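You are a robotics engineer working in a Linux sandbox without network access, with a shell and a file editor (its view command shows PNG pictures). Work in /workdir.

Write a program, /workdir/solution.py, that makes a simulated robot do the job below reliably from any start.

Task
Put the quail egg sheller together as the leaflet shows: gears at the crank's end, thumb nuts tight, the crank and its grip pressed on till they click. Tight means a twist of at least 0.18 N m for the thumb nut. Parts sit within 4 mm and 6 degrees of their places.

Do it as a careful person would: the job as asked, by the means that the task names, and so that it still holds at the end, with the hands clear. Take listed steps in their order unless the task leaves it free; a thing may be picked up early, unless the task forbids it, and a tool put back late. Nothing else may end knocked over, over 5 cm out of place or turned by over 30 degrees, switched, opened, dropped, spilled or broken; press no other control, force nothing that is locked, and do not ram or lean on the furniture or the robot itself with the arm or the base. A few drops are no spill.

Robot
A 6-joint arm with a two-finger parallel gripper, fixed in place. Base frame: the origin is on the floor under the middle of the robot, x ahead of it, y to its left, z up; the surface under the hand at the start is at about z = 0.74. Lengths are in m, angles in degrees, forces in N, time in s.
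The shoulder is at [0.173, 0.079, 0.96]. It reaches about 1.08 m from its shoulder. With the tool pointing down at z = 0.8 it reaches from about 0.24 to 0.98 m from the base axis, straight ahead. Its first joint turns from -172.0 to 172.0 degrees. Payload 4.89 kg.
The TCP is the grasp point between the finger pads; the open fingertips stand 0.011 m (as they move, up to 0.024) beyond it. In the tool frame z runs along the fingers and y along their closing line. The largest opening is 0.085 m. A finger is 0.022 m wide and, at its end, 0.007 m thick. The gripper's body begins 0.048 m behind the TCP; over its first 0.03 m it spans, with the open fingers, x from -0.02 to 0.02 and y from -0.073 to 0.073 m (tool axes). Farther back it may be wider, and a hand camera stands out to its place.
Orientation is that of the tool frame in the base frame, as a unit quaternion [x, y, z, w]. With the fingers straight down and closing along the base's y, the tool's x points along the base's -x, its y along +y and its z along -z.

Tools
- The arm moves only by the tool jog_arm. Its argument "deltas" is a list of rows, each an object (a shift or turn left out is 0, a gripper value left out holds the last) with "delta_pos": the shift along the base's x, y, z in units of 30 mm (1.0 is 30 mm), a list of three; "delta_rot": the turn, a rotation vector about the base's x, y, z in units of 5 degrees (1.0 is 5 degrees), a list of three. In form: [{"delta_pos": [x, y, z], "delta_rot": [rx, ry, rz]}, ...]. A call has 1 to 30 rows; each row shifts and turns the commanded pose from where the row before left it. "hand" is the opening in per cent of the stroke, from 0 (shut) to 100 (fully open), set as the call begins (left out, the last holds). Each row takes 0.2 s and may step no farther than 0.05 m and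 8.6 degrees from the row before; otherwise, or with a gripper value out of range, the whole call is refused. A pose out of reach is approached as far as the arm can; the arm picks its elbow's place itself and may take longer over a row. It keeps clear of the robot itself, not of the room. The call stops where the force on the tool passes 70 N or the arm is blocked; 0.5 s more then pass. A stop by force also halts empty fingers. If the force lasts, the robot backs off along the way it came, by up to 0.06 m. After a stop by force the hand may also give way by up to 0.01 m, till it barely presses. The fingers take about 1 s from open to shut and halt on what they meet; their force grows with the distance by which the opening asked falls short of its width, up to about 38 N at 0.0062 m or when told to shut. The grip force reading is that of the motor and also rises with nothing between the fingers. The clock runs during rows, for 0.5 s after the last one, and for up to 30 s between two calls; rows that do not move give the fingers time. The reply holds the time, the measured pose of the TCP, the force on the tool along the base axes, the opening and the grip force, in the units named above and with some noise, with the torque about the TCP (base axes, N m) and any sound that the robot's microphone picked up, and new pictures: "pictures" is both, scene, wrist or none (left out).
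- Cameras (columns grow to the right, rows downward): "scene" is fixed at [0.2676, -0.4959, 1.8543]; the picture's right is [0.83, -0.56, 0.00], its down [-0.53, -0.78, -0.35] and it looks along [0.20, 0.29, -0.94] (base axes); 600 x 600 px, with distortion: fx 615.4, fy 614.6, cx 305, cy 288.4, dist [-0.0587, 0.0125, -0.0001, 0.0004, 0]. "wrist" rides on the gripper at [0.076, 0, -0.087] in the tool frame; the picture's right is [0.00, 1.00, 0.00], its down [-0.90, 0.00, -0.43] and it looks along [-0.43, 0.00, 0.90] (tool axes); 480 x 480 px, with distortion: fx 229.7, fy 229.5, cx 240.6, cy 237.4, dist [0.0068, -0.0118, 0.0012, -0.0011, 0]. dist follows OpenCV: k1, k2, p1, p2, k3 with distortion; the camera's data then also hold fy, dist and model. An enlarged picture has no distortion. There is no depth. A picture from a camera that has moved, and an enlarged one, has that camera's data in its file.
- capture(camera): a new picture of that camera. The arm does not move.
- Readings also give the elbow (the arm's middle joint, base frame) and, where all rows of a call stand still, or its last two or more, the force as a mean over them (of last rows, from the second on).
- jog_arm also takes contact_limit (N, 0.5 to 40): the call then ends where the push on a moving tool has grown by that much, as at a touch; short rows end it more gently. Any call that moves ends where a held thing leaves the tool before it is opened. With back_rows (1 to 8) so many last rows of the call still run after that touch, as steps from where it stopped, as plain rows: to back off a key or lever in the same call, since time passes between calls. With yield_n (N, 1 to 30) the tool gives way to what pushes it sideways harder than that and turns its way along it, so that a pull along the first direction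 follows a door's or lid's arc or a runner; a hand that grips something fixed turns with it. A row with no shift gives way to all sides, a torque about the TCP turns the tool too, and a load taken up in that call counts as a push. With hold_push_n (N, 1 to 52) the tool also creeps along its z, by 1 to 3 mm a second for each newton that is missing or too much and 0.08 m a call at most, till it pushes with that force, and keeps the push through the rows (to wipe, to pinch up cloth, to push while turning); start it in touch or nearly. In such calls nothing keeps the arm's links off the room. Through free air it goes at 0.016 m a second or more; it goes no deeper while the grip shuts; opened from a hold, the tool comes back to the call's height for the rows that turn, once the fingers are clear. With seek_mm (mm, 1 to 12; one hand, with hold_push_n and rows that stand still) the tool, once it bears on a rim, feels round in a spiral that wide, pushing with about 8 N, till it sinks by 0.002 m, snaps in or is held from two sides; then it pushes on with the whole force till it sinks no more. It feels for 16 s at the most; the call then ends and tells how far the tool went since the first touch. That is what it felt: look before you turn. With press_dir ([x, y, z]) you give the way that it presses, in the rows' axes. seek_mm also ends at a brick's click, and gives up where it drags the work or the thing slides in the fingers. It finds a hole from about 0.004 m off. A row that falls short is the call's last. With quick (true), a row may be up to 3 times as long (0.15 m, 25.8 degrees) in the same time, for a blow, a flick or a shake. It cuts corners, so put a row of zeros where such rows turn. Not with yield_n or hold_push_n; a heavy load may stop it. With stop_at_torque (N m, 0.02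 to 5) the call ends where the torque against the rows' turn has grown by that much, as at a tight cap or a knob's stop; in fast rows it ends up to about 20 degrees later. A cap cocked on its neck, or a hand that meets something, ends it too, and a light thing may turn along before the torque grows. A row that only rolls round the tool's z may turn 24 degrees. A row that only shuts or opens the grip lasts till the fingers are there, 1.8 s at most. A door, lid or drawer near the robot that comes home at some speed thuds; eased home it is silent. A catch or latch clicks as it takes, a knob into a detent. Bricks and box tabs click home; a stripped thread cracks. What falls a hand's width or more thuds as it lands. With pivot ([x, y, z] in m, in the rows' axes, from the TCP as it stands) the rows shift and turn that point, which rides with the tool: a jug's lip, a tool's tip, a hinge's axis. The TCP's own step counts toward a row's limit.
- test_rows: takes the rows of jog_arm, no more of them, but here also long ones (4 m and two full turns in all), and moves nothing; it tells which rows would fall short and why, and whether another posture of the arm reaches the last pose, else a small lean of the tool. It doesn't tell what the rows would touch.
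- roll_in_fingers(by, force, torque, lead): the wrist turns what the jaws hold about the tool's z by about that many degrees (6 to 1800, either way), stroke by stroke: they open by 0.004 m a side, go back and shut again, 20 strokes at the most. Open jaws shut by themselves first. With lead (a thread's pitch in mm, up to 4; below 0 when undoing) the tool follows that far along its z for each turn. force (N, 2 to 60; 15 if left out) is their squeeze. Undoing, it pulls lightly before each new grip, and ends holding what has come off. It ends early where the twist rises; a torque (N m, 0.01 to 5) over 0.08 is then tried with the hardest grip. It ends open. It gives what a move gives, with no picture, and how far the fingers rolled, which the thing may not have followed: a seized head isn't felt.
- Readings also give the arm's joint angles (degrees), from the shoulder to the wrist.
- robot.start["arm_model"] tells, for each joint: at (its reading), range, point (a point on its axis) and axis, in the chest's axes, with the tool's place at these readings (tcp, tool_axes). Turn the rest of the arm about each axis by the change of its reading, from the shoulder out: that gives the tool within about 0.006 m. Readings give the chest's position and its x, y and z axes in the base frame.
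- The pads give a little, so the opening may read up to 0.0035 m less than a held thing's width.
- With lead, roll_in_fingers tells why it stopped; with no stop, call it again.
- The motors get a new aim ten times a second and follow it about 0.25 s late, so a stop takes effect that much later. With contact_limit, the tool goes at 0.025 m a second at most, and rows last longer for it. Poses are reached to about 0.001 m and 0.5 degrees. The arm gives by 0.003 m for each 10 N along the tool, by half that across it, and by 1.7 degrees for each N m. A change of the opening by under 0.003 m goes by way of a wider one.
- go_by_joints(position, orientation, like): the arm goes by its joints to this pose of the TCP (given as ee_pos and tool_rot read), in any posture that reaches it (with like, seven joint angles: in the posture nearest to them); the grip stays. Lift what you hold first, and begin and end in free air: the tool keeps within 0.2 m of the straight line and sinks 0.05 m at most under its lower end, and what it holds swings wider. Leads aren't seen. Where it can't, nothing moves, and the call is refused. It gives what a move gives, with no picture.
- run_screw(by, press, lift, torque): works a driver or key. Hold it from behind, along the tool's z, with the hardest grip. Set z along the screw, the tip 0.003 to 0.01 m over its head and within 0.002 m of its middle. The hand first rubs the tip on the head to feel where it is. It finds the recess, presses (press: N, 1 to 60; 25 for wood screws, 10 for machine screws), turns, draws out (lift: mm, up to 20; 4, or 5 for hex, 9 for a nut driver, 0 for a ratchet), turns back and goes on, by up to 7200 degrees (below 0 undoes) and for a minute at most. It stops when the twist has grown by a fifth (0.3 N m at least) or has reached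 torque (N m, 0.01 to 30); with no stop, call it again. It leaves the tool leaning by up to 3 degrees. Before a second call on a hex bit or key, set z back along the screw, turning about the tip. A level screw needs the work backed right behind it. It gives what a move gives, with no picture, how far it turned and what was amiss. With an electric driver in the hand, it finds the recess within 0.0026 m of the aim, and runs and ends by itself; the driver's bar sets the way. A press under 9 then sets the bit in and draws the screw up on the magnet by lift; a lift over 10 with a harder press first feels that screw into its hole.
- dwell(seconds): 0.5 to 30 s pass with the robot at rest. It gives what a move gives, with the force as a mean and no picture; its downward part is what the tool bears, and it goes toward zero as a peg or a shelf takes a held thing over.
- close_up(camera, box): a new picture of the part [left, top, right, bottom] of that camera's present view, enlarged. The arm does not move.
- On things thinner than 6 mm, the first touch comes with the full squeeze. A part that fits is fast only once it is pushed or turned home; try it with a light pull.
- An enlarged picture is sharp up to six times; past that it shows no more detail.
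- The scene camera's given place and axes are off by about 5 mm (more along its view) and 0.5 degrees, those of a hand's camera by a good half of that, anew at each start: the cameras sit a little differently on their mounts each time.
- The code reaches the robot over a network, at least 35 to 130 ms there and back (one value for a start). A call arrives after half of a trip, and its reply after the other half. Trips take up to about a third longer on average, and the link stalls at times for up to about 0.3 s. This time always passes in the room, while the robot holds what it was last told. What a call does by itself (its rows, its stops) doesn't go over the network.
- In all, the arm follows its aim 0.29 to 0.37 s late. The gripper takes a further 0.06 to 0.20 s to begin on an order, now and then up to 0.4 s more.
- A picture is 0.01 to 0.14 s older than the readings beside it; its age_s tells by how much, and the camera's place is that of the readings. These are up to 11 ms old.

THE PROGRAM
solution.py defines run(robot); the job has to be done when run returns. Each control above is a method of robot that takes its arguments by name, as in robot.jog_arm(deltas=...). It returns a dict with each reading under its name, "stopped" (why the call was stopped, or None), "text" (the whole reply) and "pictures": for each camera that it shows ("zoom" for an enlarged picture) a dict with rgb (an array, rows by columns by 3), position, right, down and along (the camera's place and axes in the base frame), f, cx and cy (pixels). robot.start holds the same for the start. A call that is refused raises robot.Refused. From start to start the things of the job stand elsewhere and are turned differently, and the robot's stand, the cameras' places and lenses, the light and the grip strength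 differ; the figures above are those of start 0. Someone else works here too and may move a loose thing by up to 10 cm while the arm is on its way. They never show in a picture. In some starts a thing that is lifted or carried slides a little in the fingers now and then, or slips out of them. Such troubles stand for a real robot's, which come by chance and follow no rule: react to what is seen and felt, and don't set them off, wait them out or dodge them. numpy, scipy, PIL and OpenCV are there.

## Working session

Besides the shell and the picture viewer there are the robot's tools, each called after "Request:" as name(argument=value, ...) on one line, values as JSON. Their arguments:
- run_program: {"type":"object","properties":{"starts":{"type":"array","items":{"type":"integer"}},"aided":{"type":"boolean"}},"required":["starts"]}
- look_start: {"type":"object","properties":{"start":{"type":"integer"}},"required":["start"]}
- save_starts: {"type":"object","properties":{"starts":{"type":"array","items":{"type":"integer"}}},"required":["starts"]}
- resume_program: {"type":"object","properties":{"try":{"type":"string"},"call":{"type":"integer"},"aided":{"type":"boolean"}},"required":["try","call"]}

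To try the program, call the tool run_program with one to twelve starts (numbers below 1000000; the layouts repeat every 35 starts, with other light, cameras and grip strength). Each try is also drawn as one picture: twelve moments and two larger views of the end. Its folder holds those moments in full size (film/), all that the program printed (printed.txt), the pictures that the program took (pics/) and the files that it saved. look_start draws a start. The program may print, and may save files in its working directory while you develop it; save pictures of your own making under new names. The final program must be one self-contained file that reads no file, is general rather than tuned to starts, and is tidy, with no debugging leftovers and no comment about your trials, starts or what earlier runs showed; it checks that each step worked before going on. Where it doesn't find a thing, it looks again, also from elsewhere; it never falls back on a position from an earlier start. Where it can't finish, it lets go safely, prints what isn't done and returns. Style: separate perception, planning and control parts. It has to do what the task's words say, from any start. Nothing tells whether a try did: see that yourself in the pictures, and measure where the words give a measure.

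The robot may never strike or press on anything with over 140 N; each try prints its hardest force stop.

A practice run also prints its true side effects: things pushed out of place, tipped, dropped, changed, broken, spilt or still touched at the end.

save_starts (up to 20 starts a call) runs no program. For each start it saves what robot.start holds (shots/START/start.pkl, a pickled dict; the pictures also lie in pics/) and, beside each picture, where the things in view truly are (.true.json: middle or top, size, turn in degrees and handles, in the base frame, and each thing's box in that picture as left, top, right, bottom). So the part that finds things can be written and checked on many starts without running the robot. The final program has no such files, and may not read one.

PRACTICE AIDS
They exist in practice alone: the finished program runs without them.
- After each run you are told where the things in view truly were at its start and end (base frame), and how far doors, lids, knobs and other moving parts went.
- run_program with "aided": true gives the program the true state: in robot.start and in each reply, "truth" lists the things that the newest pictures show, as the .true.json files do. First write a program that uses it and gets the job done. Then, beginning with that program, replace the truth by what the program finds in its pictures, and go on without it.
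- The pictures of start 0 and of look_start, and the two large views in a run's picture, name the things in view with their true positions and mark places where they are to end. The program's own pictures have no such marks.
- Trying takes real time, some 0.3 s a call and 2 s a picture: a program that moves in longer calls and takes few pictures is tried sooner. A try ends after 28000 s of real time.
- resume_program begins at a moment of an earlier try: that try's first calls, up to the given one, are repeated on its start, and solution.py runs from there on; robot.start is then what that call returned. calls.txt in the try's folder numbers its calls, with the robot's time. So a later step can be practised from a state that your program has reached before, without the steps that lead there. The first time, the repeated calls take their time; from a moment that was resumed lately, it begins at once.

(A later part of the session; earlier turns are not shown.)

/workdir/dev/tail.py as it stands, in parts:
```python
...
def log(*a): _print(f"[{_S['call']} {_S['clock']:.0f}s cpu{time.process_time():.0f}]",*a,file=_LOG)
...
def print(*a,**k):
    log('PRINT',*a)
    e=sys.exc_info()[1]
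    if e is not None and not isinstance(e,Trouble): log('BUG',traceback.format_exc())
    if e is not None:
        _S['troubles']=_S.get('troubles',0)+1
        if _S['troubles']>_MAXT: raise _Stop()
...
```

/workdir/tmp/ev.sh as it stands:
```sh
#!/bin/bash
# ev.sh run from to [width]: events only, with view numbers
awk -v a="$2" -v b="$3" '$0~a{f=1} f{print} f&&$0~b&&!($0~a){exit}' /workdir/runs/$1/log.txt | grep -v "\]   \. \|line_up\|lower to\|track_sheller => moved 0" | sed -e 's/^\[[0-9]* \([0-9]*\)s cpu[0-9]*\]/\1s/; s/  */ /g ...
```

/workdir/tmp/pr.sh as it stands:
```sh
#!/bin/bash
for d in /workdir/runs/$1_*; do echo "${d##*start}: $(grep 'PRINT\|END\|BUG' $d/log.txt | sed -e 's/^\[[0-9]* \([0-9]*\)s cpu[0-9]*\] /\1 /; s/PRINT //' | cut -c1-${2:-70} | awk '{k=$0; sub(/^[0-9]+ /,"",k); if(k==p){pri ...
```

Request:
run_program(starts=[138,162,168,140,141,142,143,147,155,160,165,174], aided=true)

```text
start 138: the program ran to its end; ended at 2332 s after 1169 calls; force stops 0; side effects: none; picture: runs/019_start138/film.png
truly, at the start (base frame, m): sheller frame middle [0.618, -0.163, 0.797], turned -91.0 degrees; rubber roller middle [0.4, 0.188, 0.761], turned 88.0 degrees; rubber roller middle [0.479, 0.168, 0.771], turned -92.0 degrees; feed spiral middle [0.533, 0.166, 0.771], turned -92.0 degrees; shell pan middle [0.596, 0.162, 0.759], turned -92.0 degrees; side pane middle [0.649, 0.16, 0.79], turned -92.0 degrees; side pane middle [0.681, 0.159, 0.79], turned -92.0 degrees; red sheller cover middle [0.635, -0.475, 0.762], turned -90.0 degrees; white hopper middle [0.456, -0.179, 0.761], turned 63.0 degrees; hopper stopper middle [0.455, -0.308, 0.753], turned -177.0 degrees; blue egg catcher middle [0.493, -0.663,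 0.759], turned -131.0 degrees; worm shaft middle [0.55, -0.573, 0.81], turned -90.0 degrees; thumb nut middle [0.367, -0.365, 0.748], turned 106.0 degrees; thumb nut middle [0.39, -0.418, 0.75], turned 130.0 degrees; crank middle [0.448, -0.463, 0.762], turned -113.0 degrees; red crank grip middle [0.379, -0.594, 0.753], turned -126.0 degrees
truly, at the end (base frame, m): sheller frame middle [0.618, -0.163, 0.797], turned -91.0 degrees; rubber roller middle [0.629, -0.189, 0.788], turned -91.0 degrees; rubber roller middle [0.605, -0.189, 0.788], turned -91.0 degrees; side pane middle [0.574, -0.184, 0.794], turned 89.0 degrees; red sheller cover middle [0.618, -0.194, 0.847], turned -91.0 degrees; white hopper middle [0.612, -0.206, 0.854], turned 26.0 degrees; hopper stopper middle [0.613, -0.207, 0.881], turned -154.0 degrees; blue egg catcher middle [0.618, -0.052, 0.773], turned -164.0 degrees; worm shaft middle [0.58, -0.293, 0.813], turned -49.0 degrees; thumb nut middle [0.656, -0.277, 0.848], turned 68.0 degrees; thumb nut middle [0.579, -0.094, 0.848], turned -52.0 degrees; red crank grip middle [0.555, -0.442, 0.763], turned 78.0 degrees; crank board middle [0.55, -0.475, 0.756], turned -90.0 degrees; sheller leaflet middle [0.842, -0.188, 0.873], turned -93.0 degrees

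start 162: the program ran to its end; ended at 1485 s after 656 calls; force stops 0; side effects: none; picture: runs/019_start162/film.png
truly, at the start (base frame, m): sheller frame middle [0.725, -0.118, 0.797], turned -87.0 degrees; rubber roller middle [0.573, 0.183, 0.771], turned -94.0 degrees; rubber roller middle [0.623, 0.18, 0.771], turned -94.0 degrees; feed spiral middle [0.677, 0.176, 0.771], turned -94.0 degrees; shell pan middle [0.739, 0.171, 0.759], turned -94.0 degrees; side pane middle [0.792, 0.168, 0.79], turned -94.0 degrees; side pane middle [0.824, 0.166, 0.79], turned -94.0 degrees; red sheller cover middle [0.792, -0.416, 0.762], turned -90.0 degrees; white hopper middle [0.581, -0.199, 0.761], turned 149.0 degrees; hopper stopper middle [0.678, -0.328, 0.763], turned -45.0 degrees; blue egg catcher middle [0.716, -0.588, 0.759], turned -4.0 degrees; worm shaft middle [0.707, -0.514, 0.81], turned -90.0 degrees; thumb nut middle [0.56, -0.333, 0.758], turned 76.0 degrees; thumb nut middle [0.559, -0.399, 0.758], turned -55.0 degrees; crank middle [0.625, -0.433, 0.762], turned -90.0 degrees; red crank grip middle [0.522, -0.48, 0.753], turned 32.0 degrees
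truly, at the end (base frame, m): sheller frame middle [0.725, -0.118, 0.797], turned -87.0 degrees; side pane middle [0.682, -0.142, 0.794], turned 93.0 degrees; red sheller cover middle [0.726, -0.15, 0.847], turned -87.0 degrees; white hopper middle [0.72, -0.162, 0.854], turned 103.0 degrees; hopper stopper middle [0.72, -0.162, 0.881], turned -65.0 degrees; blue egg catcher middle [0.72, -0.007, 0.773], turned -51.0 degrees; worm shaft middle [0.699, -0.248, 0.814], turned -77.0 degrees; thumb nut middle [0.682, -0.052, 0.848], turned 82.0 degrees; thumb nut middle [0.77, -0.229, 0.848], turned -59.0 degrees; crank middle [0.7, -0.265, 0.875], turned -87.0 degrees; red crank grip middle [0.7, -0.284, 0.885], turned 3.0 degrees; crank board middle [0.707, -0.416, 0.756], turned -90.0 degrees; sheller leaflet middle [0.995, -0.122, 0.873], turned -89.0 degrees

start 168: the program ran to its end; ended at 1414 s after 582 calls; force stops 0; side effects: none; picture: runs/019_start168/film.png
truly, at the start (base frame, m): sheller frame middle [0.633, -0.112, 0.797], turned -89.0 degrees; rubber roller middle [0.427, 0.193, 0.751], turned 95.0 degrees; rubber roller middle [0.533, 0.171, 0.771], turned -90.0 degrees; feed spiral middle [0.815, 0.216, 0.753], turned -105.0 degrees; shell pan middle [0.65, 0.17, 0.759], turned -90.0 degrees; side pane middle [0.703, 0.17, 0.79], turned -90.0 degrees; side pane middle [0.735, 0.17, 0.79], turned -90.0 degrees; red sheller cover middle [0.685, -0.425, 0.762], turned -90.0 degrees; white hopper middle [0.462, -0.15, 0.761], turned 101.0 degrees; hopper stopper middle [0.508, -0.597, 0.753], turned 36.0 degrees; blue egg catcher middle [0.457, -0.34, 0.769], turned -77.0 degrees; worm shaft middle [0.6, -0.523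, 0.81], turned -90.0 degrees; thumb nut middle [0.515, -0.269, 0.748], turned 169.0 degrees; thumb nut middle [0.523, -0.315, 0.758], turned -99.0 degrees; crank middle [0.518, -0.442, 0.762], turned -90.0 degrees; red crank grip middle [0.437, -0.435, 0.753], turned -115.0 degrees
truly, at the end (base frame, m): sheller frame middle [0.632, -0.112, 0.797], turned -89.0 degrees; rubber roller middle [0.645, -0.138, 0.788], turned -89.0 degrees; rubber roller middle [0.621, -0.138, 0.788], turned -89.0 degrees; feed spiral middle [0.658, -0.138, 0.814], turned -89.0 degrees; side pane middle [0.59, -0.134, 0.794], turned 91.0 degrees; red sheller cover middle [0.632, -0.144, 0.847], turned -90.0 degrees; white hopper middle [0.626, -0.156, 0.854], turned 66.0 degrees; hopper stopper middle [0.626, -0.155, 0.881], turned 74.0 degrees; blue egg catcher middle [0.631, -0.001, 0.773], turned -130.0 degrees; worm shaft middle [0.601, -0.24, 0.814], turned -73.0 degrees; thumb nut middle [0.674, -0.224, 0.848], turned -152.0 degrees; thumb nut middle [0.592, -0.044, 0.848], turned -96.0 degrees; crank middle [0.601, -0.258, 0.875], turned -89.0 degrees; red crank grip middle [0.601, -0.277, 0.885], turned -146.0 degrees; sheller leaflet middle [0.909, -0.16, 0.873], turned -83.0 degrees; crank board middle [0.6, -0.425, 0.756], turned -90.0 degrees

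start 140: the program ran to its end; ended at 1261 s after 496 calls; force stops 0; side effects: none; picture: runs/019_start140/film.png
truly, at the start (base frame, m): sheller frame middle [0.553, -0.17, 0.797], turned -137.0 degrees; rubber roller middle [0.42, 0.149, 0.771], turned -90.0 degrees; rubber roller middle [0.47, 0.15, 0.771], turned -90.0 degrees; feed spiral middle [0.524, 0.15, 0.771], turned -90.0 degrees; shell pan middle [0.775, 0.145, 0.749], turned 99.0 degrees; side pane middle [0.64, 0.149, 0.79], turned -90.0 degrees; side pane middle [0.672, 0.149, 0.79], turned -90.0 degrees; red sheller cover middle [0.635, -0.475, 0.762], turned -90.0 degrees; white hopper middle [0.506, -0.381, 0.771], turned 110.0 degrees; hopper stopper middle [0.534, -0.486, 0.763], turned 77.0 degrees; blue egg catcher middle [0.542, -0.649, 0.759], turned 16.0 degrees; worm shaft middle [0.55, -0.573, 0.81], turned -90.0 degrees; thumb nut middle [0.39, -0.404, 0.75], turned -25.0 degrees; thumb nut middle [0.438, -0.44, 0.758], turned -90.0 degrees; crank middle [0.468, -0.491, 0.762], turned -90.0 degrees; red crank grip middle [0.39, -0.466, 0.753], turned 94.0 degrees
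truly, at the end (base frame, m): sheller frame middle [0.553, -0.169, 0.797], turned -137.0 degrees; rubber roller middle [0.542, -0.195, 0.788], turned -137.0 degrees; rubber roller middle [0.525, -0.179, 0.788], turned -137.0 degrees; side pane middle [0.507, -0.153, 0.794], turned -137.0 degrees; red sheller cover middle [0.529, -0.19, 0.847], turned -137.0 degrees; white hopper middle [0.516, -0.194, 0.854], turned 146.0 degrees; hopper stopper middle [0.516, -0.195, 0.881], turned 107.0 degrees; blue egg catcher middle [0.634, -0.093, 0.773], turned 108.0 degrees; worm shaft middle [0.438, -0.234, 0.814], turned -66.0 degrees; thumb nut middle [0.498, -0.276, 0.848], turned -76.0 degrees; thumb nut middle [0.575, -0.093, 0.848], turned -75.0 degrees; crank middle [0.425, -0.245, 0.875], turned -136.0 degrees; red crank grip middle [0.411, -0.258, 0.885], turned 177.0 degrees; crank board middle [0.55, -0.475, 0.756], turned -90.0 degrees

start 141: the program ran to its end; ended at 1428 s after 561 calls; force stops 0; side effects: none; picture: runs/019_start141/film.png
truly, at the start (base frame, m): sheller frame middle [0.629, -0.133, 0.797], turned -93.0 degrees; rubber roller middle [0.441, -0.101, 0.751], turned -76.0 degrees; rubber roller middle [0.527, 0.181, 0.771], turned -90.0 degrees; feed spiral middle [0.581, 0.181, 0.771], turned -90.0 degrees; shell pan middle [0.644, 0.18, 0.759], turned -90.0 degrees; side pane middle [0.697, 0.18, 0.79], turned -90.0 degrees; side pane middle [0.729, 0.18, 0.79], turned -90.0 degrees; red sheller cover middle [0.685, -0.425, 0.762], turned -90.0 degrees; white hopper middle [0.583, -0.463, 0.771], turned 21.0 degrees; hopper stopper middle [0.489, -0.61, 0.753], turned -164.0 degrees; blue egg catcher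 middle [0.454, -0.444, 0.769], turned -13.0 degrees; worm shaft middle [0.6, -0.523, 0.81], turned -90.0 degrees; thumb nut middle [0.5, -0.354, 0.758], turned 121.0 degrees; thumb nut middle [0.417, -0.387, 0.748], turned 21.0 degrees; crank middle [0.518, -0.441, 0.762], turned -90.0 degrees; red crank grip middle [0.413, -0.53, 0.753], turned -89.0 degrees
truly, at the end (base frame, m): sheller frame middle [0.628, -0.133, 0.797], turned -93.0 degrees; side pane middle [0.584, -0.152, 0.794], turned 87.0 degrees; red sheller cover middle [0.626, -0.165, 0.847], turned -93.0 degrees; white hopper middle [0.62, -0.177, 0.854], turned -7.0 degrees; hopper stopper middle [0.619, -0.178, 0.881], turned -135.0 degrees; blue egg catcher middle [0.634, -0.021, 0.773], turned 118.0 degrees; worm shaft middle [0.59, -0.259, 0.814], turned -78.0 degrees; thumb nut middle [0.662, -0.247, 0.848], turned 102.0 degrees; thumb nut middle [0.592, -0.062, 0.848], turned -57.0 degrees; crank middle [0.589, -0.277, 0.875], turned -93.0 degrees; red crank grip middle [0.588, -0.297, 0.884], turned -119.0 degrees; sheller leaflet middle [0.869, -0.107, 0.873], turned -90.0 degrees; crank board middle [0.6, -0.425, 0.756], turned -90.0 degrees

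start 142: the program ran to its end; ended at 1323 s after 518 calls; force stops 0; side effects: none; picture: runs/019_start142/film.png
truly, at the start (base frame, m): sheller frame middle [0.528, -0.069, 0.797], turned -90.0 degrees; rubber roller middle [0.371, 0.242, 0.771], turned -93.0 degrees; rubber roller middle [0.42, 0.24, 0.771], turned -93.0 degrees; feed spiral middle [0.713, 0.261, 0.753], turned 96.0 degrees; shell pan middle [0.537, 0.233, 0.759], turned -93.0 degrees; side pane middle [0.59, 0.23, 0.79], turned -93.0 degrees; side pane middle [0.622, 0.228, 0.79], turned -93.0 degrees; red sheller cover middle [0.585, -0.375, 0.762], turned -90.0 degrees; white hopper middle [0.332, -0.466, 0.766], turned 100.0 degrees; hopper stopper middle [0.376, -0.561, 0.753], turned -57.0 degrees; blue egg catcher middle [0.334, -0.135, 0.759], turned -55.0 degrees; worm shaft middle [0.5, -0.473, 0.81], turned -90.0 degrees; thumb nut middle [0.402, -0.185, 0.748], turned -75.0 degrees; thumb nut middle [0.333, -0.341, 0.753], turned 84.0 degrees; crank middle [0.418, -0.392, 0.762], turned -90.0 degrees; red crank grip middle [0.324, -0.393, 0.753], turned -116.0 degrees
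truly, at the end (base frame, m): sheller frame middle [0.527, -0.069, 0.797], turned -90.0 degrees; rubber roller middle [0.54, -0.095, 0.788], turned -90.0 degrees; rubber roller middle [0.516, -0.095, 0.788], turned -90.0 degrees; feed spiral middle [0.554, -0.094, 0.814], turned -90.0 degrees; side pane middle [0.484, -0.091, 0.794], turned 90.0 degrees; red sheller cover middle [0.527, -0.101, 0.847], turned -89.0 degrees; white hopper middle [0.521, -0.113, 0.854], turned 91.0 degrees; hopper stopper middle [0.52, -0.113, 0.881], turned -13.0 degrees; blue egg catcher middle [0.527, 0.042, 0.773], turned 36.0 degrees; worm shaft middle [0.497, -0.197, 0.814], turned -66.0 degrees; thumb nut middle [0.568, -0.181, 0.848], turned -96.0 degrees; thumb nut middle [0.487, -0.001, 0.848], turned 29.0 degrees; crank middle [0.497, -0.215, 0.875], turned -89.0 degrees; red crank grip middle [0.497, -0.234, 0.885], turned -175.0 degrees; sheller leaflet middle [0.78, -0.15, 0.873], turned -89.0 degrees; crank board middle [0.5, -0.375, 0.756], turned -90.0 degrees

start 143: the program ran to its end; ended at 1318 s after 545 calls; force stops 0; side effects: none; picture: runs/019_start143/film.png
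truly, at the start (base frame, m): sheller frame middle [0.606, -0.13, 0.797], turned -12.0 degrees; rubber roller middle [0.483, 0.134, 0.771], turned -91.0 degrees; rubber roller middle [0.43, 0.172, 0.751], turned -86.0 degrees; feed spiral middle [0.587, 0.132, 0.771], turned -91.0 degrees; shell pan middle [0.65, 0.13, 0.759], turned -91.0 degrees; side pane middle [0.703, 0.129, 0.79], turned -91.0 degrees; side pane middle [0.735, 0.129, 0.79], turned -91.0 degrees; red sheller cover middle [0.685, -0.475, 0.762], turned -90.0 degrees; white hopper middle [0.43, -0.307, 0.761], turned -93.0 degrees; hopper stopper middle [0.597, -0.296, 0.753], turned -59.0 degrees; blue egg catcher middle [0.535, -0.658, 0.759], turned -35.0 degrees; worm shaft middle [0.6, -0.573, 0.81], turned -90.0 degrees; thumb nut middle [0.516, -0.348, 0.758], turned 147.0 degrees; thumb nut middle [0.44, -0.437, 0.751], turned -40.0 degrees; crank middle [0.518, -0.492, 0.762], turned -90.0 degrees; red crank grip middle [0.427, -0.541, 0.753], turned -97.0 degrees
truly, at the end (base frame, m): sheller frame middle [0.606, -0.129, 0.797], turned -11.0 degrees; side pane middle [0.619, -0.175, 0.794], turned 169.0 degrees; red sheller cover middle [0.639, -0.136, 0.847], turned -11.0 degrees; white hopper middle [0.649, -0.144, 0.854], turned -64.0 degrees; hopper stopper middle [0.649, -0.143, 0.881], turned -39.0 degrees; blue egg catcher middle [0.499, -0.108, 0.773], turned 3.0 degrees; worm shaft middle [0.727, -0.185, 0.814], turned -68.0 degrees; thumb nut middle [0.531, -0.155, 0.848], turned 139.0 degrees; thumb nut middle [0.724, -0.112, 0.848], turned -56.0 degrees; crank middle [0.744, -0.189, 0.874], turned -11.0 degrees; red crank grip middle [0.763, -0.193, 0.884], turned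 -111.0 degrees; sheller leaflet middle [0.903, -0.215, 0.873], turned -83.0 degrees; crank board middle [0.601, -0.475, 0.756], turned -90.0 degrees

start 147: the program ran to its end; ended at 1308 s after 518 calls; force stops 0; side effects: none; picture: runs/019_start147/film.png
truly, at the start (base frame, m): sheller frame middle [0.684, -0.23, 0.797], turned -91.0 degrees; rubber roller middle [0.516, 0.061, 0.771], turned -84.0 degrees; rubber roller middle [0.566, 0.067, 0.771], turned -84.0 degrees; feed spiral middle [0.62, 0.073, 0.771], turned -84.0 degrees; shell pan middle [0.682, 0.079, 0.759], turned -84.0 degrees; side pane middle [0.735, 0.085, 0.79], turned -84.0 degrees; side pane middle [0.767, 0.088, 0.79], turned -84.0 degrees; red sheller cover middle [0.735, -0.525, 0.762], turned -90.0 degrees; white hopper middle [0.629, -0.523, 0.771], turned 69.0 degrees; hopper stopper middle [0.553, -0.331, 0.753], turned 31.0 degrees; blue egg catcher middle [0.532, -0.698, 0.759], turned -1.0 degrees; worm shaft middle [0.65, -0.623, 0.81], turned -90.0 degrees; thumb nut middle [0.489, -0.427, 0.75], turned 46.0 degrees; thumb nut middle [0.538, -0.49, 0.758], turned -90.0 degrees; crank middle [0.576, -0.596, 0.762], turned 175.0 degrees; red crank grip middle [0.49, -0.627, 0.753], turned -89.0 degrees
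truly, at the end (base frame, m): sheller frame middle [0.684, -0.23, 0.797], turned -91.0 degrees; side pane middle [0.641, -0.251, 0.794], turned 89.0 degrees; red sheller cover middle [0.684, -0.261, 0.847], turned -92.0 degrees; white hopper middle [0.677, -0.273, 0.854], turned 53.0 degrees; hopper stopper middle [0.676, -0.274, 0.881], turned 49.0 degrees; blue egg catcher middle [0.687, -0.119, 0.773], turned -29.0 degrees; worm shaft middle [0.649, -0.357, 0.814], turned -70.0 degrees; thumb nut middle [0.721, -0.343, 0.848], turned -3.0 degrees; thumb nut middle [0.646, -0.16, 0.848], turned -77.0 degrees; crank middle [0.649, -0.374, 0.875], turned -92.0 degrees; red crank grip middle [0.648, -0.393, 0.885], turned -111.0 degrees; sheller leaflet middle [0.947, -0.222, 0.873], turned -96.0 degrees; crank board middle [0.65, -0.525, 0.756], turned -90.0 degrees; roller board middle [0.637, 0.074, 0.758], turned -84.0 degrees

start 155: the program ran to its end; ended at 1221 s after 485 calls; force stops 0; side effects: none; picture: runs/019_start155/film.png
truly, at the start (base frame, m): sheller frame middle [0.635, -0.274, 0.797], turned -79.0 degrees; rubber roller middle [0.425, 0.052, 0.751], turned -85.0 degrees; rubber roller middle [0.533, 0.021, 0.771], turned -90.0 degrees; feed spiral middle [0.587, 0.021, 0.771], turned -90.0 degrees; shell pan middle [0.65, 0.02, 0.759], turned -90.0 degrees; side pane middle [0.703, 0.02, 0.79], turned -90.0 degrees; side pane middle [0.735, 0.02, 0.79], turned -90.0 degrees; red sheller cover middle [0.685, -0.575, 0.762], turned -90.0 degrees; white hopper middle [0.453, -0.364, 0.761], turned -103.0 degrees; hopper stopper middle [0.575, -0.57, 0.763], turned -90.0 degrees; blue egg catcher middle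 [0.489, -0.727, 0.759], turned 20.0 degrees; worm shaft middle [0.6, -0.673, 0.81], turned -90.0 degrees; thumb nut middle [0.429, -0.478, 0.748], turned -107.0 degrees; thumb nut middle [0.462, -0.531, 0.758], turned 38.0 degrees; crank middle [0.518, -0.592, 0.762], turned -90.0 degrees; red crank grip middle [0.421, -0.63, 0.753], turned 109.0 degrees
truly, at the end (base frame, m): sheller frame middle [0.635, -0.275, 0.797], turned -79.0 degrees; side pane middle [0.597, -0.305, 0.794], turned 101.0 degrees; red sheller cover middle [0.64, -0.306, 0.847], turned -79.0 degrees; white hopper middle [0.637, -0.318, 0.854], turned -117.0 degrees; hopper stopper middle [0.636, -0.318, 0.881], turned -86.0 degrees; blue egg catcher middle [0.613, -0.165, 0.773], turned 0.0 degrees; worm shaft middle [0.628, -0.407, 0.814], turned -69.0 degrees; thumb nut middle [0.696, -0.377, 0.848], turned -175.0 degrees; thumb nut middle [0.582, -0.215, 0.848], turned 29.0 degrees; crank middle [0.631, -0.424, 0.875], turned -80.0 degrees; red crank grip middle [0.634, -0.443, 0.885], turned 72.0 degrees; sheller leaflet middle [0.895, -0.336, 0.873], turned -82.0 degrees; crank board middle [0.6, -0.575, 0.756], turned -90.0 degrees; roller board middle [0.604, 0.02, 0.758], turned -90.0 degrees

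start 160: the program ran to its end; ended at 1328 s after 505 calls; force stops 0; side effects: none; picture: runs/019_start160/film.png
truly, at the start (base frame, m): sheller frame middle [0.678, -0.226, 0.797], turned -87.0 degrees; rubber roller middle [0.52, 0.073, 0.771], turned -81.0 degrees; rubber roller middle [0.57, 0.081, 0.771], turned -81.0 degrees; feed spiral middle [0.623, 0.089, 0.771], turned -81.0 degrees; shell pan middle [0.685, 0.098, 0.759], turned -81.0 degrees; side pane middle [0.738, 0.107, 0.79], turned -81.0 degrees; side pane middle [0.769, 0.112, 0.79], turned -81.0 degrees; red sheller cover middle [0.735, -0.525, 0.762], turned -90.0 degrees; white hopper middle [0.515, -0.235, 0.761], turned 94.0 degrees; hopper stopper middle [0.672, -0.701, 0.753], turned -47.0 degrees; blue egg catcher middle [0.561, -0.708, 0.759], turned 40.0 degrees; worm shaft middle [0.65, -0.623, 0.81], turned -90.0 degrees; thumb nut middle [0.566, -0.379, 0.748], turned 174.0 degrees; thumb nut middle [0.515, -0.413, 0.758], turned 95.0 degrees; crank middle [0.568, -0.541, 0.762], turned -90.0 degrees; red crank grip middle [0.477, -0.525, 0.749], turned -90.0 degrees
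truly, at the end (base frame, m): sheller frame middle [0.677, -0.226, 0.797], turned -87.0 degrees; side pane middle [0.635, -0.249, 0.794], turned -87.0 degrees; red sheller cover middle [0.679, -0.257, 0.847], turned -87.0 degrees; white hopper middle [0.674, -0.269, 0.854], turned 68.0 degrees; hopper stopper middle [0.673, -0.269, 0.881], turned -33.0 degrees; blue egg catcher middle [0.672, -0.114, 0.773], turned 4.0 degrees; worm shaft middle [0.652, -0.355, 0.814], turned -70.0 degrees; thumb nut middle [0.634, -0.159, 0.848], turned -110.0 degrees; thumb nut middle [0.723, -0.336, 0.848], turned 67.0 degrees; crank middle [0.653, -0.372, 0.875], turned -87.0 degrees; red crank grip middle [0.654, -0.392, 0.885], turned 141.0 degrees; sheller leaflet middle [0.955, -0.183, 0.873], turned -89.0 degrees; crank board middle [0.65, -0.525, 0.756], turned -90.0 degrees; roller board middle [0.64, 0.091, 0.758], turned -81.0 degrees

start 165: the program ran to its end; ended at 1251 s after 505 calls; force stops 0; side effects: none; picture: runs/019_start165/film.png
truly, at the start (base frame, m): sheller frame middle [0.608, -0.185, 0.797], turned 15.0 degrees; rubber roller middle [0.516, 0.092, 0.771], turned -94.0 degrees; rubber roller middle [0.566, 0.089, 0.771], turned -94.0 degrees; feed spiral middle [0.62, 0.086, 0.771], turned -94.0 degrees; shell pan middle [0.683, 0.08, 0.759], turned -94.0 degrees; side pane middle [0.736, 0.077, 0.79], turned -94.0 degrees; side pane middle [0.768, 0.075, 0.79], turned -94.0 degrees; red sheller cover middle [0.682, -0.469, 0.762], turned 92.0 degrees; white hopper middle [0.516, -0.329, 0.761], turned 92.0 degrees; hopper stopper middle [0.658, -0.703, 0.753], turned 64.0 degrees; blue egg catcher middle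 [0.543, -0.663, 0.766], turned -148.0 degrees; worm shaft middle [0.65, -0.623, 0.81], turned -90.0 degrees; thumb nut middle [0.576, -0.387, 0.75], turned -42.0 degrees; thumb nut middle [0.565, -0.475, 0.758], turned -179.0 degrees; crank middle [0.568, -0.542, 0.762], turned -90.0 degrees; red crank grip middle [0.489, -0.51, 0.753], turned -57.0 degrees
truly, at the end (base frame, m): sheller frame middle [0.607, -0.185, 0.797], turned 15.0 degrees; side pane middle [0.618, -0.137, 0.794], turned -165.0 degrees; side pane middle [0.641, -0.221, 0.794], turned -165.0 degrees; red sheller cover middle [0.638, -0.177, 0.847], turned 15.0 degrees; white hopper middle [0.651, -0.179, 0.854], turned 122.0 degrees; hopper stopper middle [0.652, -0.179, 0.881], turned 90.0 degrees; blue egg catcher middle [0.499, -0.214, 0.773], turned -84.0 degrees; worm shaft middle [0.739, -0.183, 0.814], turned -58.0 degrees; thumb nut middle [0.706, -0.117, 0.848], turned 176.0 degrees; thumb nut middle [0.552, -0.241, 0.848], turned 152.0 degrees; crank middle [0.755, -0.179, 0.875], turned 14.0 degrees; red crank grip middle [0.774, -0.174, 0.885], turned -10.0 degrees; roller board middle [0.637, 0.083, 0.758], turned -94.0 degrees; sheller leaflet middle [0.954, -0.213, 0.873], turned -91.0 degrees

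start 174: the program ran to its end; ended at 1386 s after 547 calls; force stops 0; side effects: none; picture: runs/019_start174/film.png
truly, at the start (base frame, m): sheller frame middle [0.65, -0.213, 0.797], turned 89.0 degrees; rubber roller middle [0.471, 0.081, 0.771], turned -90.0 degrees; rubber roller middle [0.521, 0.081, 0.771], turned -90.0 degrees; feed spiral middle [0.575, 0.08, 0.771], turned -90.0 degrees; shell pan middle [0.797, 0.102, 0.749], turned -88.0 degrees; side pane middle [0.691, 0.079, 0.79], turned -90.0 degrees; side pane middle [0.723, 0.079, 0.79], turned -90.0 degrees; red sheller cover middle [0.685, -0.525, 0.762], turned -90.0 degrees; white hopper middle [0.567, -0.413, 0.771], turned 120.0 degrees; hopper stopper middle [0.528, -0.321, 0.753], turned -64.0 degrees; blue egg catcher middle [0.573, -0.541, 0.769], turned -13.0 degrees; worm shaft middle [0.6, -0.623, 0.81], turned -90.0 degrees; thumb nut middle [0.434, -0.449, 0.748], turned 8.0 degrees; thumb nut middle [0.488, -0.49, 0.758], turned -90.0 degrees; crank middle [0.495, -0.546, 0.762], turned -137.0 degrees; red crank grip middle [0.43, -0.645, 0.753], turned -101.0 degrees
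truly, at the end (base frame, m): sheller frame middle [0.65, -0.213, 0.797], turned 89.0 degrees; rubber roller middle [0.639, -0.187, 0.788], turned 89.0 degrees; side pane middle [0.607, -0.191, 0.794], turned 89.0 degrees; red sheller cover middle [0.651, -0.182, 0.847], turned 89.0 degrees; white hopper middle [0.658, -0.169, 0.854], turned 94.0 degrees; hopper stopper middle [0.657, -0.168, 0.881], turned -49.0 degrees; blue egg catcher middle [0.647, -0.325, 0.773], turned -58.0 degrees; worm shaft middle [0.684, -0.086, 0.814], turned -65.0 degrees; thumb nut middle [0.689, -0.282, 0.848], turned -22.0 degrees; thumb nut middle [0.611, -0.1, 0.848], turned -101.0 degrees; crank middle [0.685, -0.069, 0.875], turned 90.0 degrees; red crank grip middle [0.685, -0.05, 0.885], turned -168.0 degrees; sheller leaflet middle [0.907, -0.293, 0.873], turned -80.0 degrees; crank board middle [0.6, -0.525, 0.756], turned -90.0 degrees
```

```bash
cd /workdir; tmp/pr.sh 019 60 | cut -c1-700; tmp/ev.sh 019_start138 "== shaft" "== stopper" 190 | head -50
```

```text
138:  | 1295 grip: it does not sit in its place++ | 1654 grip: it does not go in++++++ | 2332 Stopped: the grip could not be fitted. Not done: grip. | 2332 dev stop | 2332 END cpu 393 wall 4101 MB 316
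140:  | 1260 The sheller is put together. | 1260 END cpu 162 wall 2285 MB 327
141:  | 896 second nut: the nut has been moved | 1428 The sheller is put together. | 1428 END cpu 254 wall 2583 MB 333
142:  | 1323 The sheller is put together. | 1323 END cpu 188 wall 2453 MB 316
143:  | 141 pan: it has slipped out of the fingers | 1318 The sheller is put together. | 1318 END cpu 175 wall 2442 MB 317
147:  | 768 second nut: the fingers did not close on the nut | 1308 The sheller is put together. | 1308 END cpu 185 wall 2479 MB 322
155:  | 1221 The sheller is put together. | 1221 END cpu 168 wall 2305 MB 334
160:  | 1328 The sheller is put together. | 1328 END cpu 204 wall 2470 MB 328
162:  | 143 pan: it has slipped out of the fingers | 576 second pane: it does not go in | 1485 The sheller is put together. | 1485 END cpu 191 wall 2749 MB 328
165:  | 1251 The sheller is put together. | 1251 END cpu 193 wall 2384 MB 331
168:  | 218 pan: it cannot be fitted as it lies in the fingers | 1414 The sheller is put together. | 1414 END cpu 171 wall 2645 MB 329
174:  | 1386 The sheller is put together. | 1386 END cpu 222 wall 2652 MB 333
v 1027s do ======== shaft
v117 1036s study True shaft q0.77 c[550.7 -572.1 810.] yaw 89.2 up[-0. -0. 57.3] true-est [-0.7 -0.9 0.] tilt 0 yaw -90.0
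v117 1036s to_seat width 14 gcost 0.0 [550.7 -572.1 865.3] lean[-0. -0.] yaw -46 open 32 rise 0 cost 1.1 -> [583.7 -290.5 869.2] lean[0. -0.] yaw -31 open 26 rise 0 cost 2.0
v121 1056s look_at_held shaft q0.80 change [-0.3 0.8 -0.] r[0.5 0. 0.] true-est [-0.3 -0.2 0.1] tilt 0 yaw -75.0
v121 1070s lower True shaft calls 3 off [0.4 0.4 10.6]
v124 1081s sits True shaft q0.81 off [-0.3 0.2 0.2] r[-0.3 -0.2 0.] true-est [-1. -0.1 -0.1] tilt 0 yaw -70.0
v124 1081s do ======== hopper
v127 1089s study True hopper q0.83 c[456.3 -178.3 760.6] yaw 5.3 up[-0. 0. 57.3] true-est [-0.3 -0.7 0.4] tilt 0 yaw 63.0
v127 1089s to_seat width 54 gcost 0.0 [456.3 -178.3 781.8] lean[0. 0.] yaw -25 open 72 rise 0 cost 1.1 -> [611.7 -205.7 874.8] lean[0. 0.1] yaw -61 open 66 rise 0 cost 1.7
v131 1110s look_at_held hopper q0.85 change [0.4 0.5 -0.1] r[0.1 -0.2 0.] true-est [-0.1 -0.8 0.5] tilt 0 yaw 26.0
v131 1118s lower True hopper calls 2 off [0.1 0.6 0.2]
v134 1128s sits True hopper q0.93 off [-0.5 0.5 0.3] r[0. -0.1 0.] true-est [-1.2 -0.7 -0.1] tilt 0 yaw 26.0
v134 1128s do ======== crank
v137 1137s study True crank q0.84 c[448.4 -462.4 762.4] yaw -113.3 up[-0. 0. 57.3] true-est [-0.4 -0.6 -0.4] tilt 0 yaw -113.0
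v137 1137s to_seat width 21.6 gcost 0.0 [454.9 -447.2 777.1] lean[0. -0.] yaw -113 open 40 rise 0 cost 2.1 -> [584.6 -289.9 889.2] lean[-0.2 0.3] yaw -91 open 34 rise 0 cost 1.8
v141 1158s look_at_held crank q0.81 change [-0.2 0.7 0.] r[-0. 0.1 -0.3] true-est [-0.3 -0.3 -0.2] tilt 0 yaw -91.0
v141 1165s lower True crank calls 2 off [-0.4 0.7 4.1]
v144 1185s sits True crank q0.82 off [0.3 -0.4 0.8] r[0.2 0.1 0.4] true-est [-0.7 -0.4 -0.4] tilt 0 yaw -91.0
v144 1185s do ======== stopper
```

```bash
cd /workdir; awk '/lower => True crank/{f=1} f{print} /== stopper/{exit}' runs/019_start138/log.txt | cut -c1-200 | head -8; awk '/== grip/{f=1} f{print} f&&/PRINT/{exit}' runs/019_start138/log.txt | cut -c1-220 | tail -26
```

```text
[433 1165s cpu144] lower => True crank calls 2 off [-0.4  0.7  4.1]
[434 1167s cpu144]   . jog_ 8 [0. 0. 0.] {'hold_push_n': 8} -> [ 583.9 -288.7  888.8] F [ 0.  -0.2  6.3] T [-0.07, -0.02, 0.0] gap 21.0 j49.8 heard: snap
[435 1169s cpu144]   . jog_ 3 [ 0.  -0.   1.9]  -> [ 583.6 -288.8  888.8] F [ 1.3 -0.   4.2] T [-0.1, -0.07, 0.0] gap 21.0 j49.7 
[436 1170s cpu144]   . jog_ 3 [-0.3 -0.1  0. ]  -> [ 583.4 -288.7  888.8] F [2.7 0.4 4. ] T [0.03, -0.06, -0.01] gap 21.0 j49.6 
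[437 1171s cpu144]   . jog_ 3 [-0.2  0.1  0. ]  -> [ 583.4 -288.7  888.8] F [2.  1.2 3.9] T [0.03, -0.04, 0.01] gap 21.0 j49.6 
[438 1173s cpu144]   . jog_ 1 [0. 0. 0.] {'hand': 39.53} -> [ 583.5 -288.8  888.8] F [0.1 0.  0.1] T [-0.01, 0.04, -0.03] gap 33.8 j49.6 
[439 1175s cpu144]   . jog_ 6 [-0.   0.1 30. ] {'contact_limit': 10} -> [ 581.8 -288.6  917.2] F [-0.4  0.7  0.3] T [0.0, 0.0, 0.03] gap 33.8 j49.5 
[440 1177s cpu144]   . jog_ 7 [ 31.1 -30.  139.3] {'hand': 100.0} -> [ 617.2 -321.1 1055.2] F [-0.1 -1.3  0.3] T [0.0, -0.02, -0.02] gap 85.1 j56.5 
[493 1262s cpu156] take => view 159
[494 1264s cpu156]   . jog_ 4 [88.6 45.5  2.3]  -> [ 599.5 -255.   970.1] F [ 0.3 -0.7 -0.5] T [0.02, 0.01, 0.01] gap 18.2 j22.9 
[495 1264s cpu156] take => view 160
[495 1264s cpu157] track_sheller => moved 0.4 frame q0.62 c[ 617.9 -163.3  800.2] yaw -91.1 up[-0.   0.  57.3] true-est [ 0.1  0.3 -3.2] tilt 0 yaw -91.0
[496 1266s cpu157]   . jog_ 3 [-15.8 -73.4 -22.6]  -> [ 581.2 -329.9  947.9] F [ 0.4  0.6 -0.4] T [-0.03, 0.02, 0.02] gap 18.2 j16.4 
[497 1268s cpu157]   . jog_ 3 [0 0 0]  -> [ 581.2 -329.8  947.9] F [ 0.1 -0.1  0.1] T [-0.01, -0.02, 0.01] gap 18.2 j16.3 
[498 1268s cpu157] take => view 161
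[498 1268s cpu159] look_at_held => grip q0.72 change [0.1 0.8 0. ] r[ 0.1 -0.1  0. ] true-est [-1.2 -0.4  0.3] tilt 0 yaw 172.0
[498 1268s cpu159] line_up => True seat change [ 0.1 -0.2 -0.2] r[-0.  -0.1 -0.3]
[498 1268s cpu159] lower to [ 583.4 -327.4  903.9] ((16.5,), 4, 18.5)
[499 1271s cpu159]   . jog_ 4 [2.2 2.4 0. ] {'contact_limit': 6} -> [ 584.4 -327.6  947.9] F [ 0.3  0.1 -0.1] T [0.0, 0.03, -0.01] gap 18.2 j16.5 
[500 1274s cpu159]   . jog_ 16 [ -0.3   0.1 -39.9] {'contact_limit': 4} -> [ 587.2 -326.2  919.9] F [-0.2  0.3 -0.3] T [-0.03, 0.02, -0.03] gap 18.2 j16.7 row 14: TOUCH
[500 1274s cpu159] lower => True grip calls 2 off [ 3.8  1.2 16. ]
[501 1277s cpu159]   . jog_ 8 [0. 0. 0.] {'hold_push_n': 8} -> [ 588.1 -327.1  919.6] F [-0.5  1.2  7.5] T [0.01, 0.08, 0.0] gap 18.2 j16.8 
[502 1284s cpu159]   . jog_ 8 [0. 0. 0.] {'hold_push_n': 14, 'seek_mm': 3} -> [ 589.8 -327.7  904. ] F [-0.1  0.1  7.8] T [-0.05, 0.03, 0.01] gap 18.2 j16.5 the tool went since the first touch: [0.0017, -0.0006, -0.0154]
[503 1285s cpu159]   . jog_ 3 [-0.   0.   2.3]  -> [ 589.7 -327.7  905.6] F [-0.1  0.5 -1.7] T [-0.11, 0.0, 0.01] gap 18.2 j16.5 
[504 1287s cpu159]   . jog_ 1 [0. 0. 0.] {'hand': 35.18} -> [ 589.6 -327.7  906.3] F [-0.3  0.2 -0.5] T [-0.01, 0.01, 0.01] gap 30.0 j16.5 
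[505 1288s cpu159]   . jog_ 6 [ 0.1  0.1 30. ] {'contact_limit': 10} -> [ 589.6 -327.8  936.2] F [-0.4  0.  -1.4] T [-0.01, -0.04, 0.02] gap 30.0 j16.5 
[506 1291s cpu160]   . jog_ 7 [ 63.6  -6.5 118.3] {'hand': 100.0} -> [ 654.1 -331.6 1053.7] F [ 0.   0.2 -0.4] T [0.02, 0.0, 0.01] gap 85.2 j28.3 
[507 1291s cpu160] take => view 162
[508 1293s cpu160]   . jog_ 7 [-90.  -52.2  -0.5] {'hand': 100.0} -> [ 565.3 -386.8 1054.3] F [-0.7 -0.7 -0.5] T [0.0, 0.0, -0.01] gap 85.2 j3.5 
[509 1293s cpu160] take => view 163
[510 1295s cpu160]   . jog_ 6 [ 87.2 -47.3 -36.9] {'hand': 100.0} -> [ 650.4 -432.7 1015.1] F [0.5 0.6 0. ] T [0.01, 0.01, 0.02] gap 85.2 j11.1 
[511 1295s cpu160] take => view 164
[511 1295s cpu160] sits => False grip q0.86 off [-0.8  5.8  0.7] r[ 0.1 -0.2  0. ] true-est [-0.3 -0.7 -0.4] tilt 0 yaw 173.0
[511 1295s cpu160] PRINT grip: it does not sit in its place
```

View /workdir/runs/019_start138/film.png

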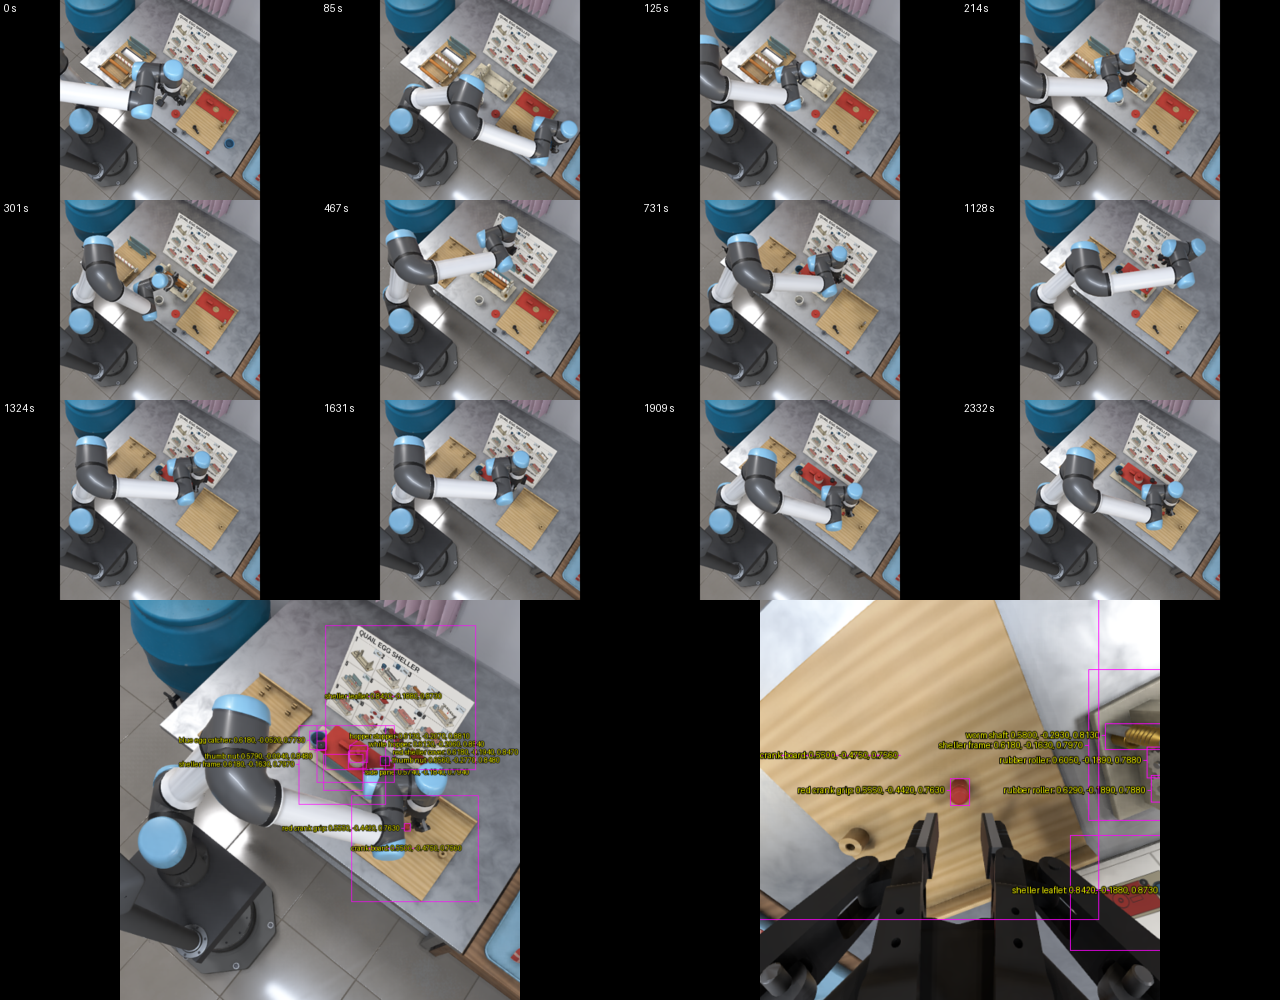

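```bash
cd /workdir; awk '/PRINT grip/{f++} f{print} f==4{exit}' runs/019_start138/log.txt | grep "hold_push\|sits\|lower =>\|line_up\|PRINT\|study\|heard\|limit': 9" | sed 's/^\[[0-9]* //; s/  */ /g' | cut -c1-210 | head -44; cat > tmp/drift.py <<'E'
import re,glob,numpy as np,collections
np.set_printoptions(precision=2,suppress=True)
for f in sorted(glob.glob('runs/01[5679]_*/log.txt')):
    prev=None; E=[]
    for l in open(f):
        m=re.search(r'\. (\w+) (\d+) \[([^\]]*)\] (.*?)-> \[([^\]]*)\] F \[([^\]]*)\].* j\S+ ?(.*)',l)
        if not m:
            if '. roll' in l: prev=None
            continue
        d,p,F=(np.array(m[i].split(),float) for i in (3,5,6)); ok=not m[7].strip() and np.linalg.norm(F)<3 and 'hold' not in m[4]
        slow='contact_limit' in m[4] or np.linalg.norm(d)<8
        if ok and prev is not None and slow: E.append(np.r_[p-prev-d,np.linalg.norm(d)])
        prev=p if ok and slow else None
    E=np.array(E); h=np.linalg.norm(E[:,:2],axis=1); print(f[5:-8],len(E),'rms',E[:,:3].std(0),'max',np.sort(h)[-3:],end=' || ' )
    print()
E
python tmp/drift.py | awk '{printf "%s %s%s %s max%s | ", $1,$4,$5,$6,$NF=="||"?$(NF-1):$NF; if(NR%3==0)print ""}'
```

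```text
1295s cpu160] PRINT grip: it does not sit in its place
1318s cpu168] study => True grip q0.86 c[ 589.2 -325.5 885.7] yaw 77.4 up[-0.3 0.1 57.3] true-est [-0.2 -0.5 -0.7] tilt 0 yaw 173.0
1332s cpu168] . jog_ 8 [0. 0. 0.] {'hold_push_n': 8} -> [ 590.4 -326.8 905. ] F [-0. -1. 7.6] T [0.06, 0.02, 0.02] gap 18.1 j13.6 
1334s cpu168] . jog_ 8 [0. 0. 0.] {'hold_push_n': 14} -> [ 590.5 -327.3 904.7] F [-0.7 -0.5 13.2] T [0.1, 0.02, 0.01] gap 18.1 j13.5 
1336s cpu168] . jog_ 8 [0. 0. 0.] {'hold_push_n': 20} -> [ 591.1 -327.3 904.2] F [-1.1 0.6 18.9] T [0.09, 0.09, 0.05] gap 18.1 j13.6 
1339s cpu168] . jog_ 8 [0. 0. 0.] {'hold_push_n': 24} -> [ 591.3 -327.3 904. ] F [-0.6 -0.2 23.1] T [0.09, 0.08, 0.03] gap 18.1 j13.6 
1355s cpu169] sits => False grip q0.87 off [-0.4 7. 0.8] r[-0.1 0.3 -0. ] true-est [-0.6 -0.2 -0.4] tilt 1 yaw 173.0
1355s cpu169] PRINT grip: it does not sit in its place
1377s cpu175] study => True grip q0.87 c[ 590.6 -325.6 884.8] yaw -61.9 up[-0.4 -0.3 57.3] true-est [-0.6 -0.4 0.2] tilt 1 yaw 173.0
1390s cpu176] . jog_ 6 [ 0. 0. 24.3] {'contact_limit': 9} -> [ 590.9 -325.3 931.6] F [ 0.2 -0.1 -1. ] T [-0.06, -0.02, 0.0] gap 18.0 j-12.2 
1393s cpu176] . jog_ 9 [28.3 65.6 41.1] -> [ 618.4 -259.9 973.6] F [ 0.3 0.1 -0.5] T [-0.02, -0.06, -0.01] gap 18.7 j38.4 heard: pop, pop
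1397s cpu179] line_up => False seat change [0. 0. 0.] r[0. 0. 0.]
1405s cpu182] line_up => True seat change [-0.5 1.5 0.1] r[-0.1 -0.1 3.7]
1413s cpu182] lower => True grip calls 2 off [-0.5 -1.3 4.6]
1415s cpu182] . jog_ 8 [0. 0. 0.] {'hold_push_n': 8} -> [ 587.1 -328.1 891.1] F [ 0.3 -0.2 -0.1] T [0.03, -0.03, 0.0] gap 18.7 j9.1 
1429s cpu183] sits => False grip q0.05 off [ 2.5 1.1 -0.2] r[ 0. -0. -0.] true-est [ 6.5 8. -129.5] tilt 53 yaw 118.0
1429s cpu183] PRINT grip: it does not sit in its place
1492s cpu199] study => True grip q0.73 c[ 593.1 -318.8 755.2] yaw -138.5 up[45.1 3.2 35.2] true-est [-0.1 -1.2 -0.2] tilt 53 yaw 118.0
1535s cpu222] . jog_ 30 [ 0. 0. 132.6] {'contact_limit': 9} -> [ 585.9 -333.8 903.8] F [0.2 0.2 0.8] T [-0.03, 0.0, 0.0] gap 17.5 j-116.1 
1537s cpu222] . jog_ 5 [-0.4 -0.2 22.1] {'contact_limit': 9} -> [ 584. -334.2 925.3] F [-0.4 0.2 -0.8] T [0.0, -0.01, 0.03] gap 17.5 j-116.3 
1550s cpu223] lower => True grip calls 2 off [ 0.5 0.3 -0.7]
1560s cpu225] study => True grip q0.78 c[ 579.4 -444.5 758.9] yaw -128.6 up[ 56. -12.2 1.9] true-est [-0.4 -0.5 0.1] tilt 90 yaw 60.0
1586s cpu239] . jog_ 5 [ 0. 0. 20.] {'contact_limit': 9} -> [ 592.3 -449.3 799.5] F [-0.1 -0.1 0.2] T [0.0, 0.01, -0.02] gap 18.0 j-10.7 
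1597s cpu240] lower => True grip calls 2 off [-0.4 0.3 1. ]
1609s cpu243] study => True grip q0.76 c[ 580.2 -445.3 763.7] yaw 0.6 up[ 0. -0. 57.3] true-est [-0.2 -0.7 -0.7] tilt 0 yaw 25.0
1621s cpu243] . jog_ 5 [ 0. 0. 20.] {'contact_limit': 9} -> [ 581. -443.8 808.2] F [-0.5 -0.8 -0.3] T [-0.02, -0.03, 0.01] gap 18.0 j-7.0 
1631s cpu246] line_up => False seat change [0. 0. 0.] r[0. 0. 0.]
1639s cpu249] line_up => False seat change [0. 0. 0.] r[0. 0. 0.]
1646s cpu253] line_up => False seat change [0. 0. 0.] r[0. 0. 0.]
1654s cpu256] line_up => False seat change [0. 0. 0.] r[0. 0. 0.]
1654s cpu256] PRINT grip: it does not go in
015_start0 [0.50.49 0.57] max] | 015_start1 [0.560.58 0.57] max2.38] | 015_start16 [0.650.56 0.63] max2.06] | 
015_start17 [0.60.5 0.69] max2.06] | 015_start2 [0.50.55 0.54] max1.92] | 015_start20 [0.360.37 0.46] max] | 
015_start21 [0.690.77 0.8 max2.48] | 015_start23 [0.560.48 0.8 max1.84] | 015_start25 [0.540.55 0.76] max2.34] | 
015_start3 [0.390.48 0.72] max] | 015_start34 [0.810.66 0.88] max3.22] | 015_start7 [0.770.69 0.72] max2.94] | 
016_start10 [0.710.81 1.07] max2.82] | 016_start11 [0.560.49 0.51] max1.94] | 016_start12 [0.390.35 0.5 max2.02] | 
016_start13 [0.350.4 0.44] max2.14] | 016_start14 [0.470.39 0.56] max2.42] | 016_start15 [0.60.4 0.31] max1.63] | 
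016_start18 [0.330.37 0.51] max1.71] | 016_start4 [0.450.56 0.68] max1.64] | 016_start5 [0.330.33 0.52] max1.36] | 
016_start6 [0.430.42 0.5 max1.78] | 016_start8 [0.640.89 0.38] max1.94] | 016_start9 [0.280.26 0.46] max1.44] | 
017_start15 [2.80.67 2.26] max20.14] | 017_start19 [0.790.76 0.81] max3.51] | 017_start22 [0.530.57 0.56] max2.01] | 
017_start24 [0.560.51 0.59] max3.26] | 017_start26 [0.790.78 0.69] max3.52] | 017_start28 [0.530.51 0.51] max2.24] | 
017_start29 [0.740.81 0.85] max2.69] | 017_start30 [0.60.56 0.7 max2.14] | 017_start31 [0.640.55 0.6 max1.87] | 
017_start32 [0.560.51 0.59] max1.91] | 017_start33 [0.570.57 0.61] max2.55] | 017_start8 [0.580.49 0.65] max2.12] | 
019_start138 [0.690.8 0.85] max2.55] | 019_start140 [0.380.42 0.46] max] | 019_start141 [0.540.51 0.6 max1.97] | 
019_start142 [0.610.5 0.63] max1.93] | 019_start143 [0.540.51 0.77] max] | 019_start147 [0.340.4 0.48] max1.17] | 
019_start155 [0.670.53 0.77] max2.56] | 019_start160 [0.330.4 0.6 max1.4] | 019_start162 [0.890.8 0.77] max3.47] | 
019_start165 [0.530.49 0.65] max1.96] | 019_start168 [0.390.32 0.5 max1.06] | 019_start174 [0.70.81 0.96] max2.56] | 
```

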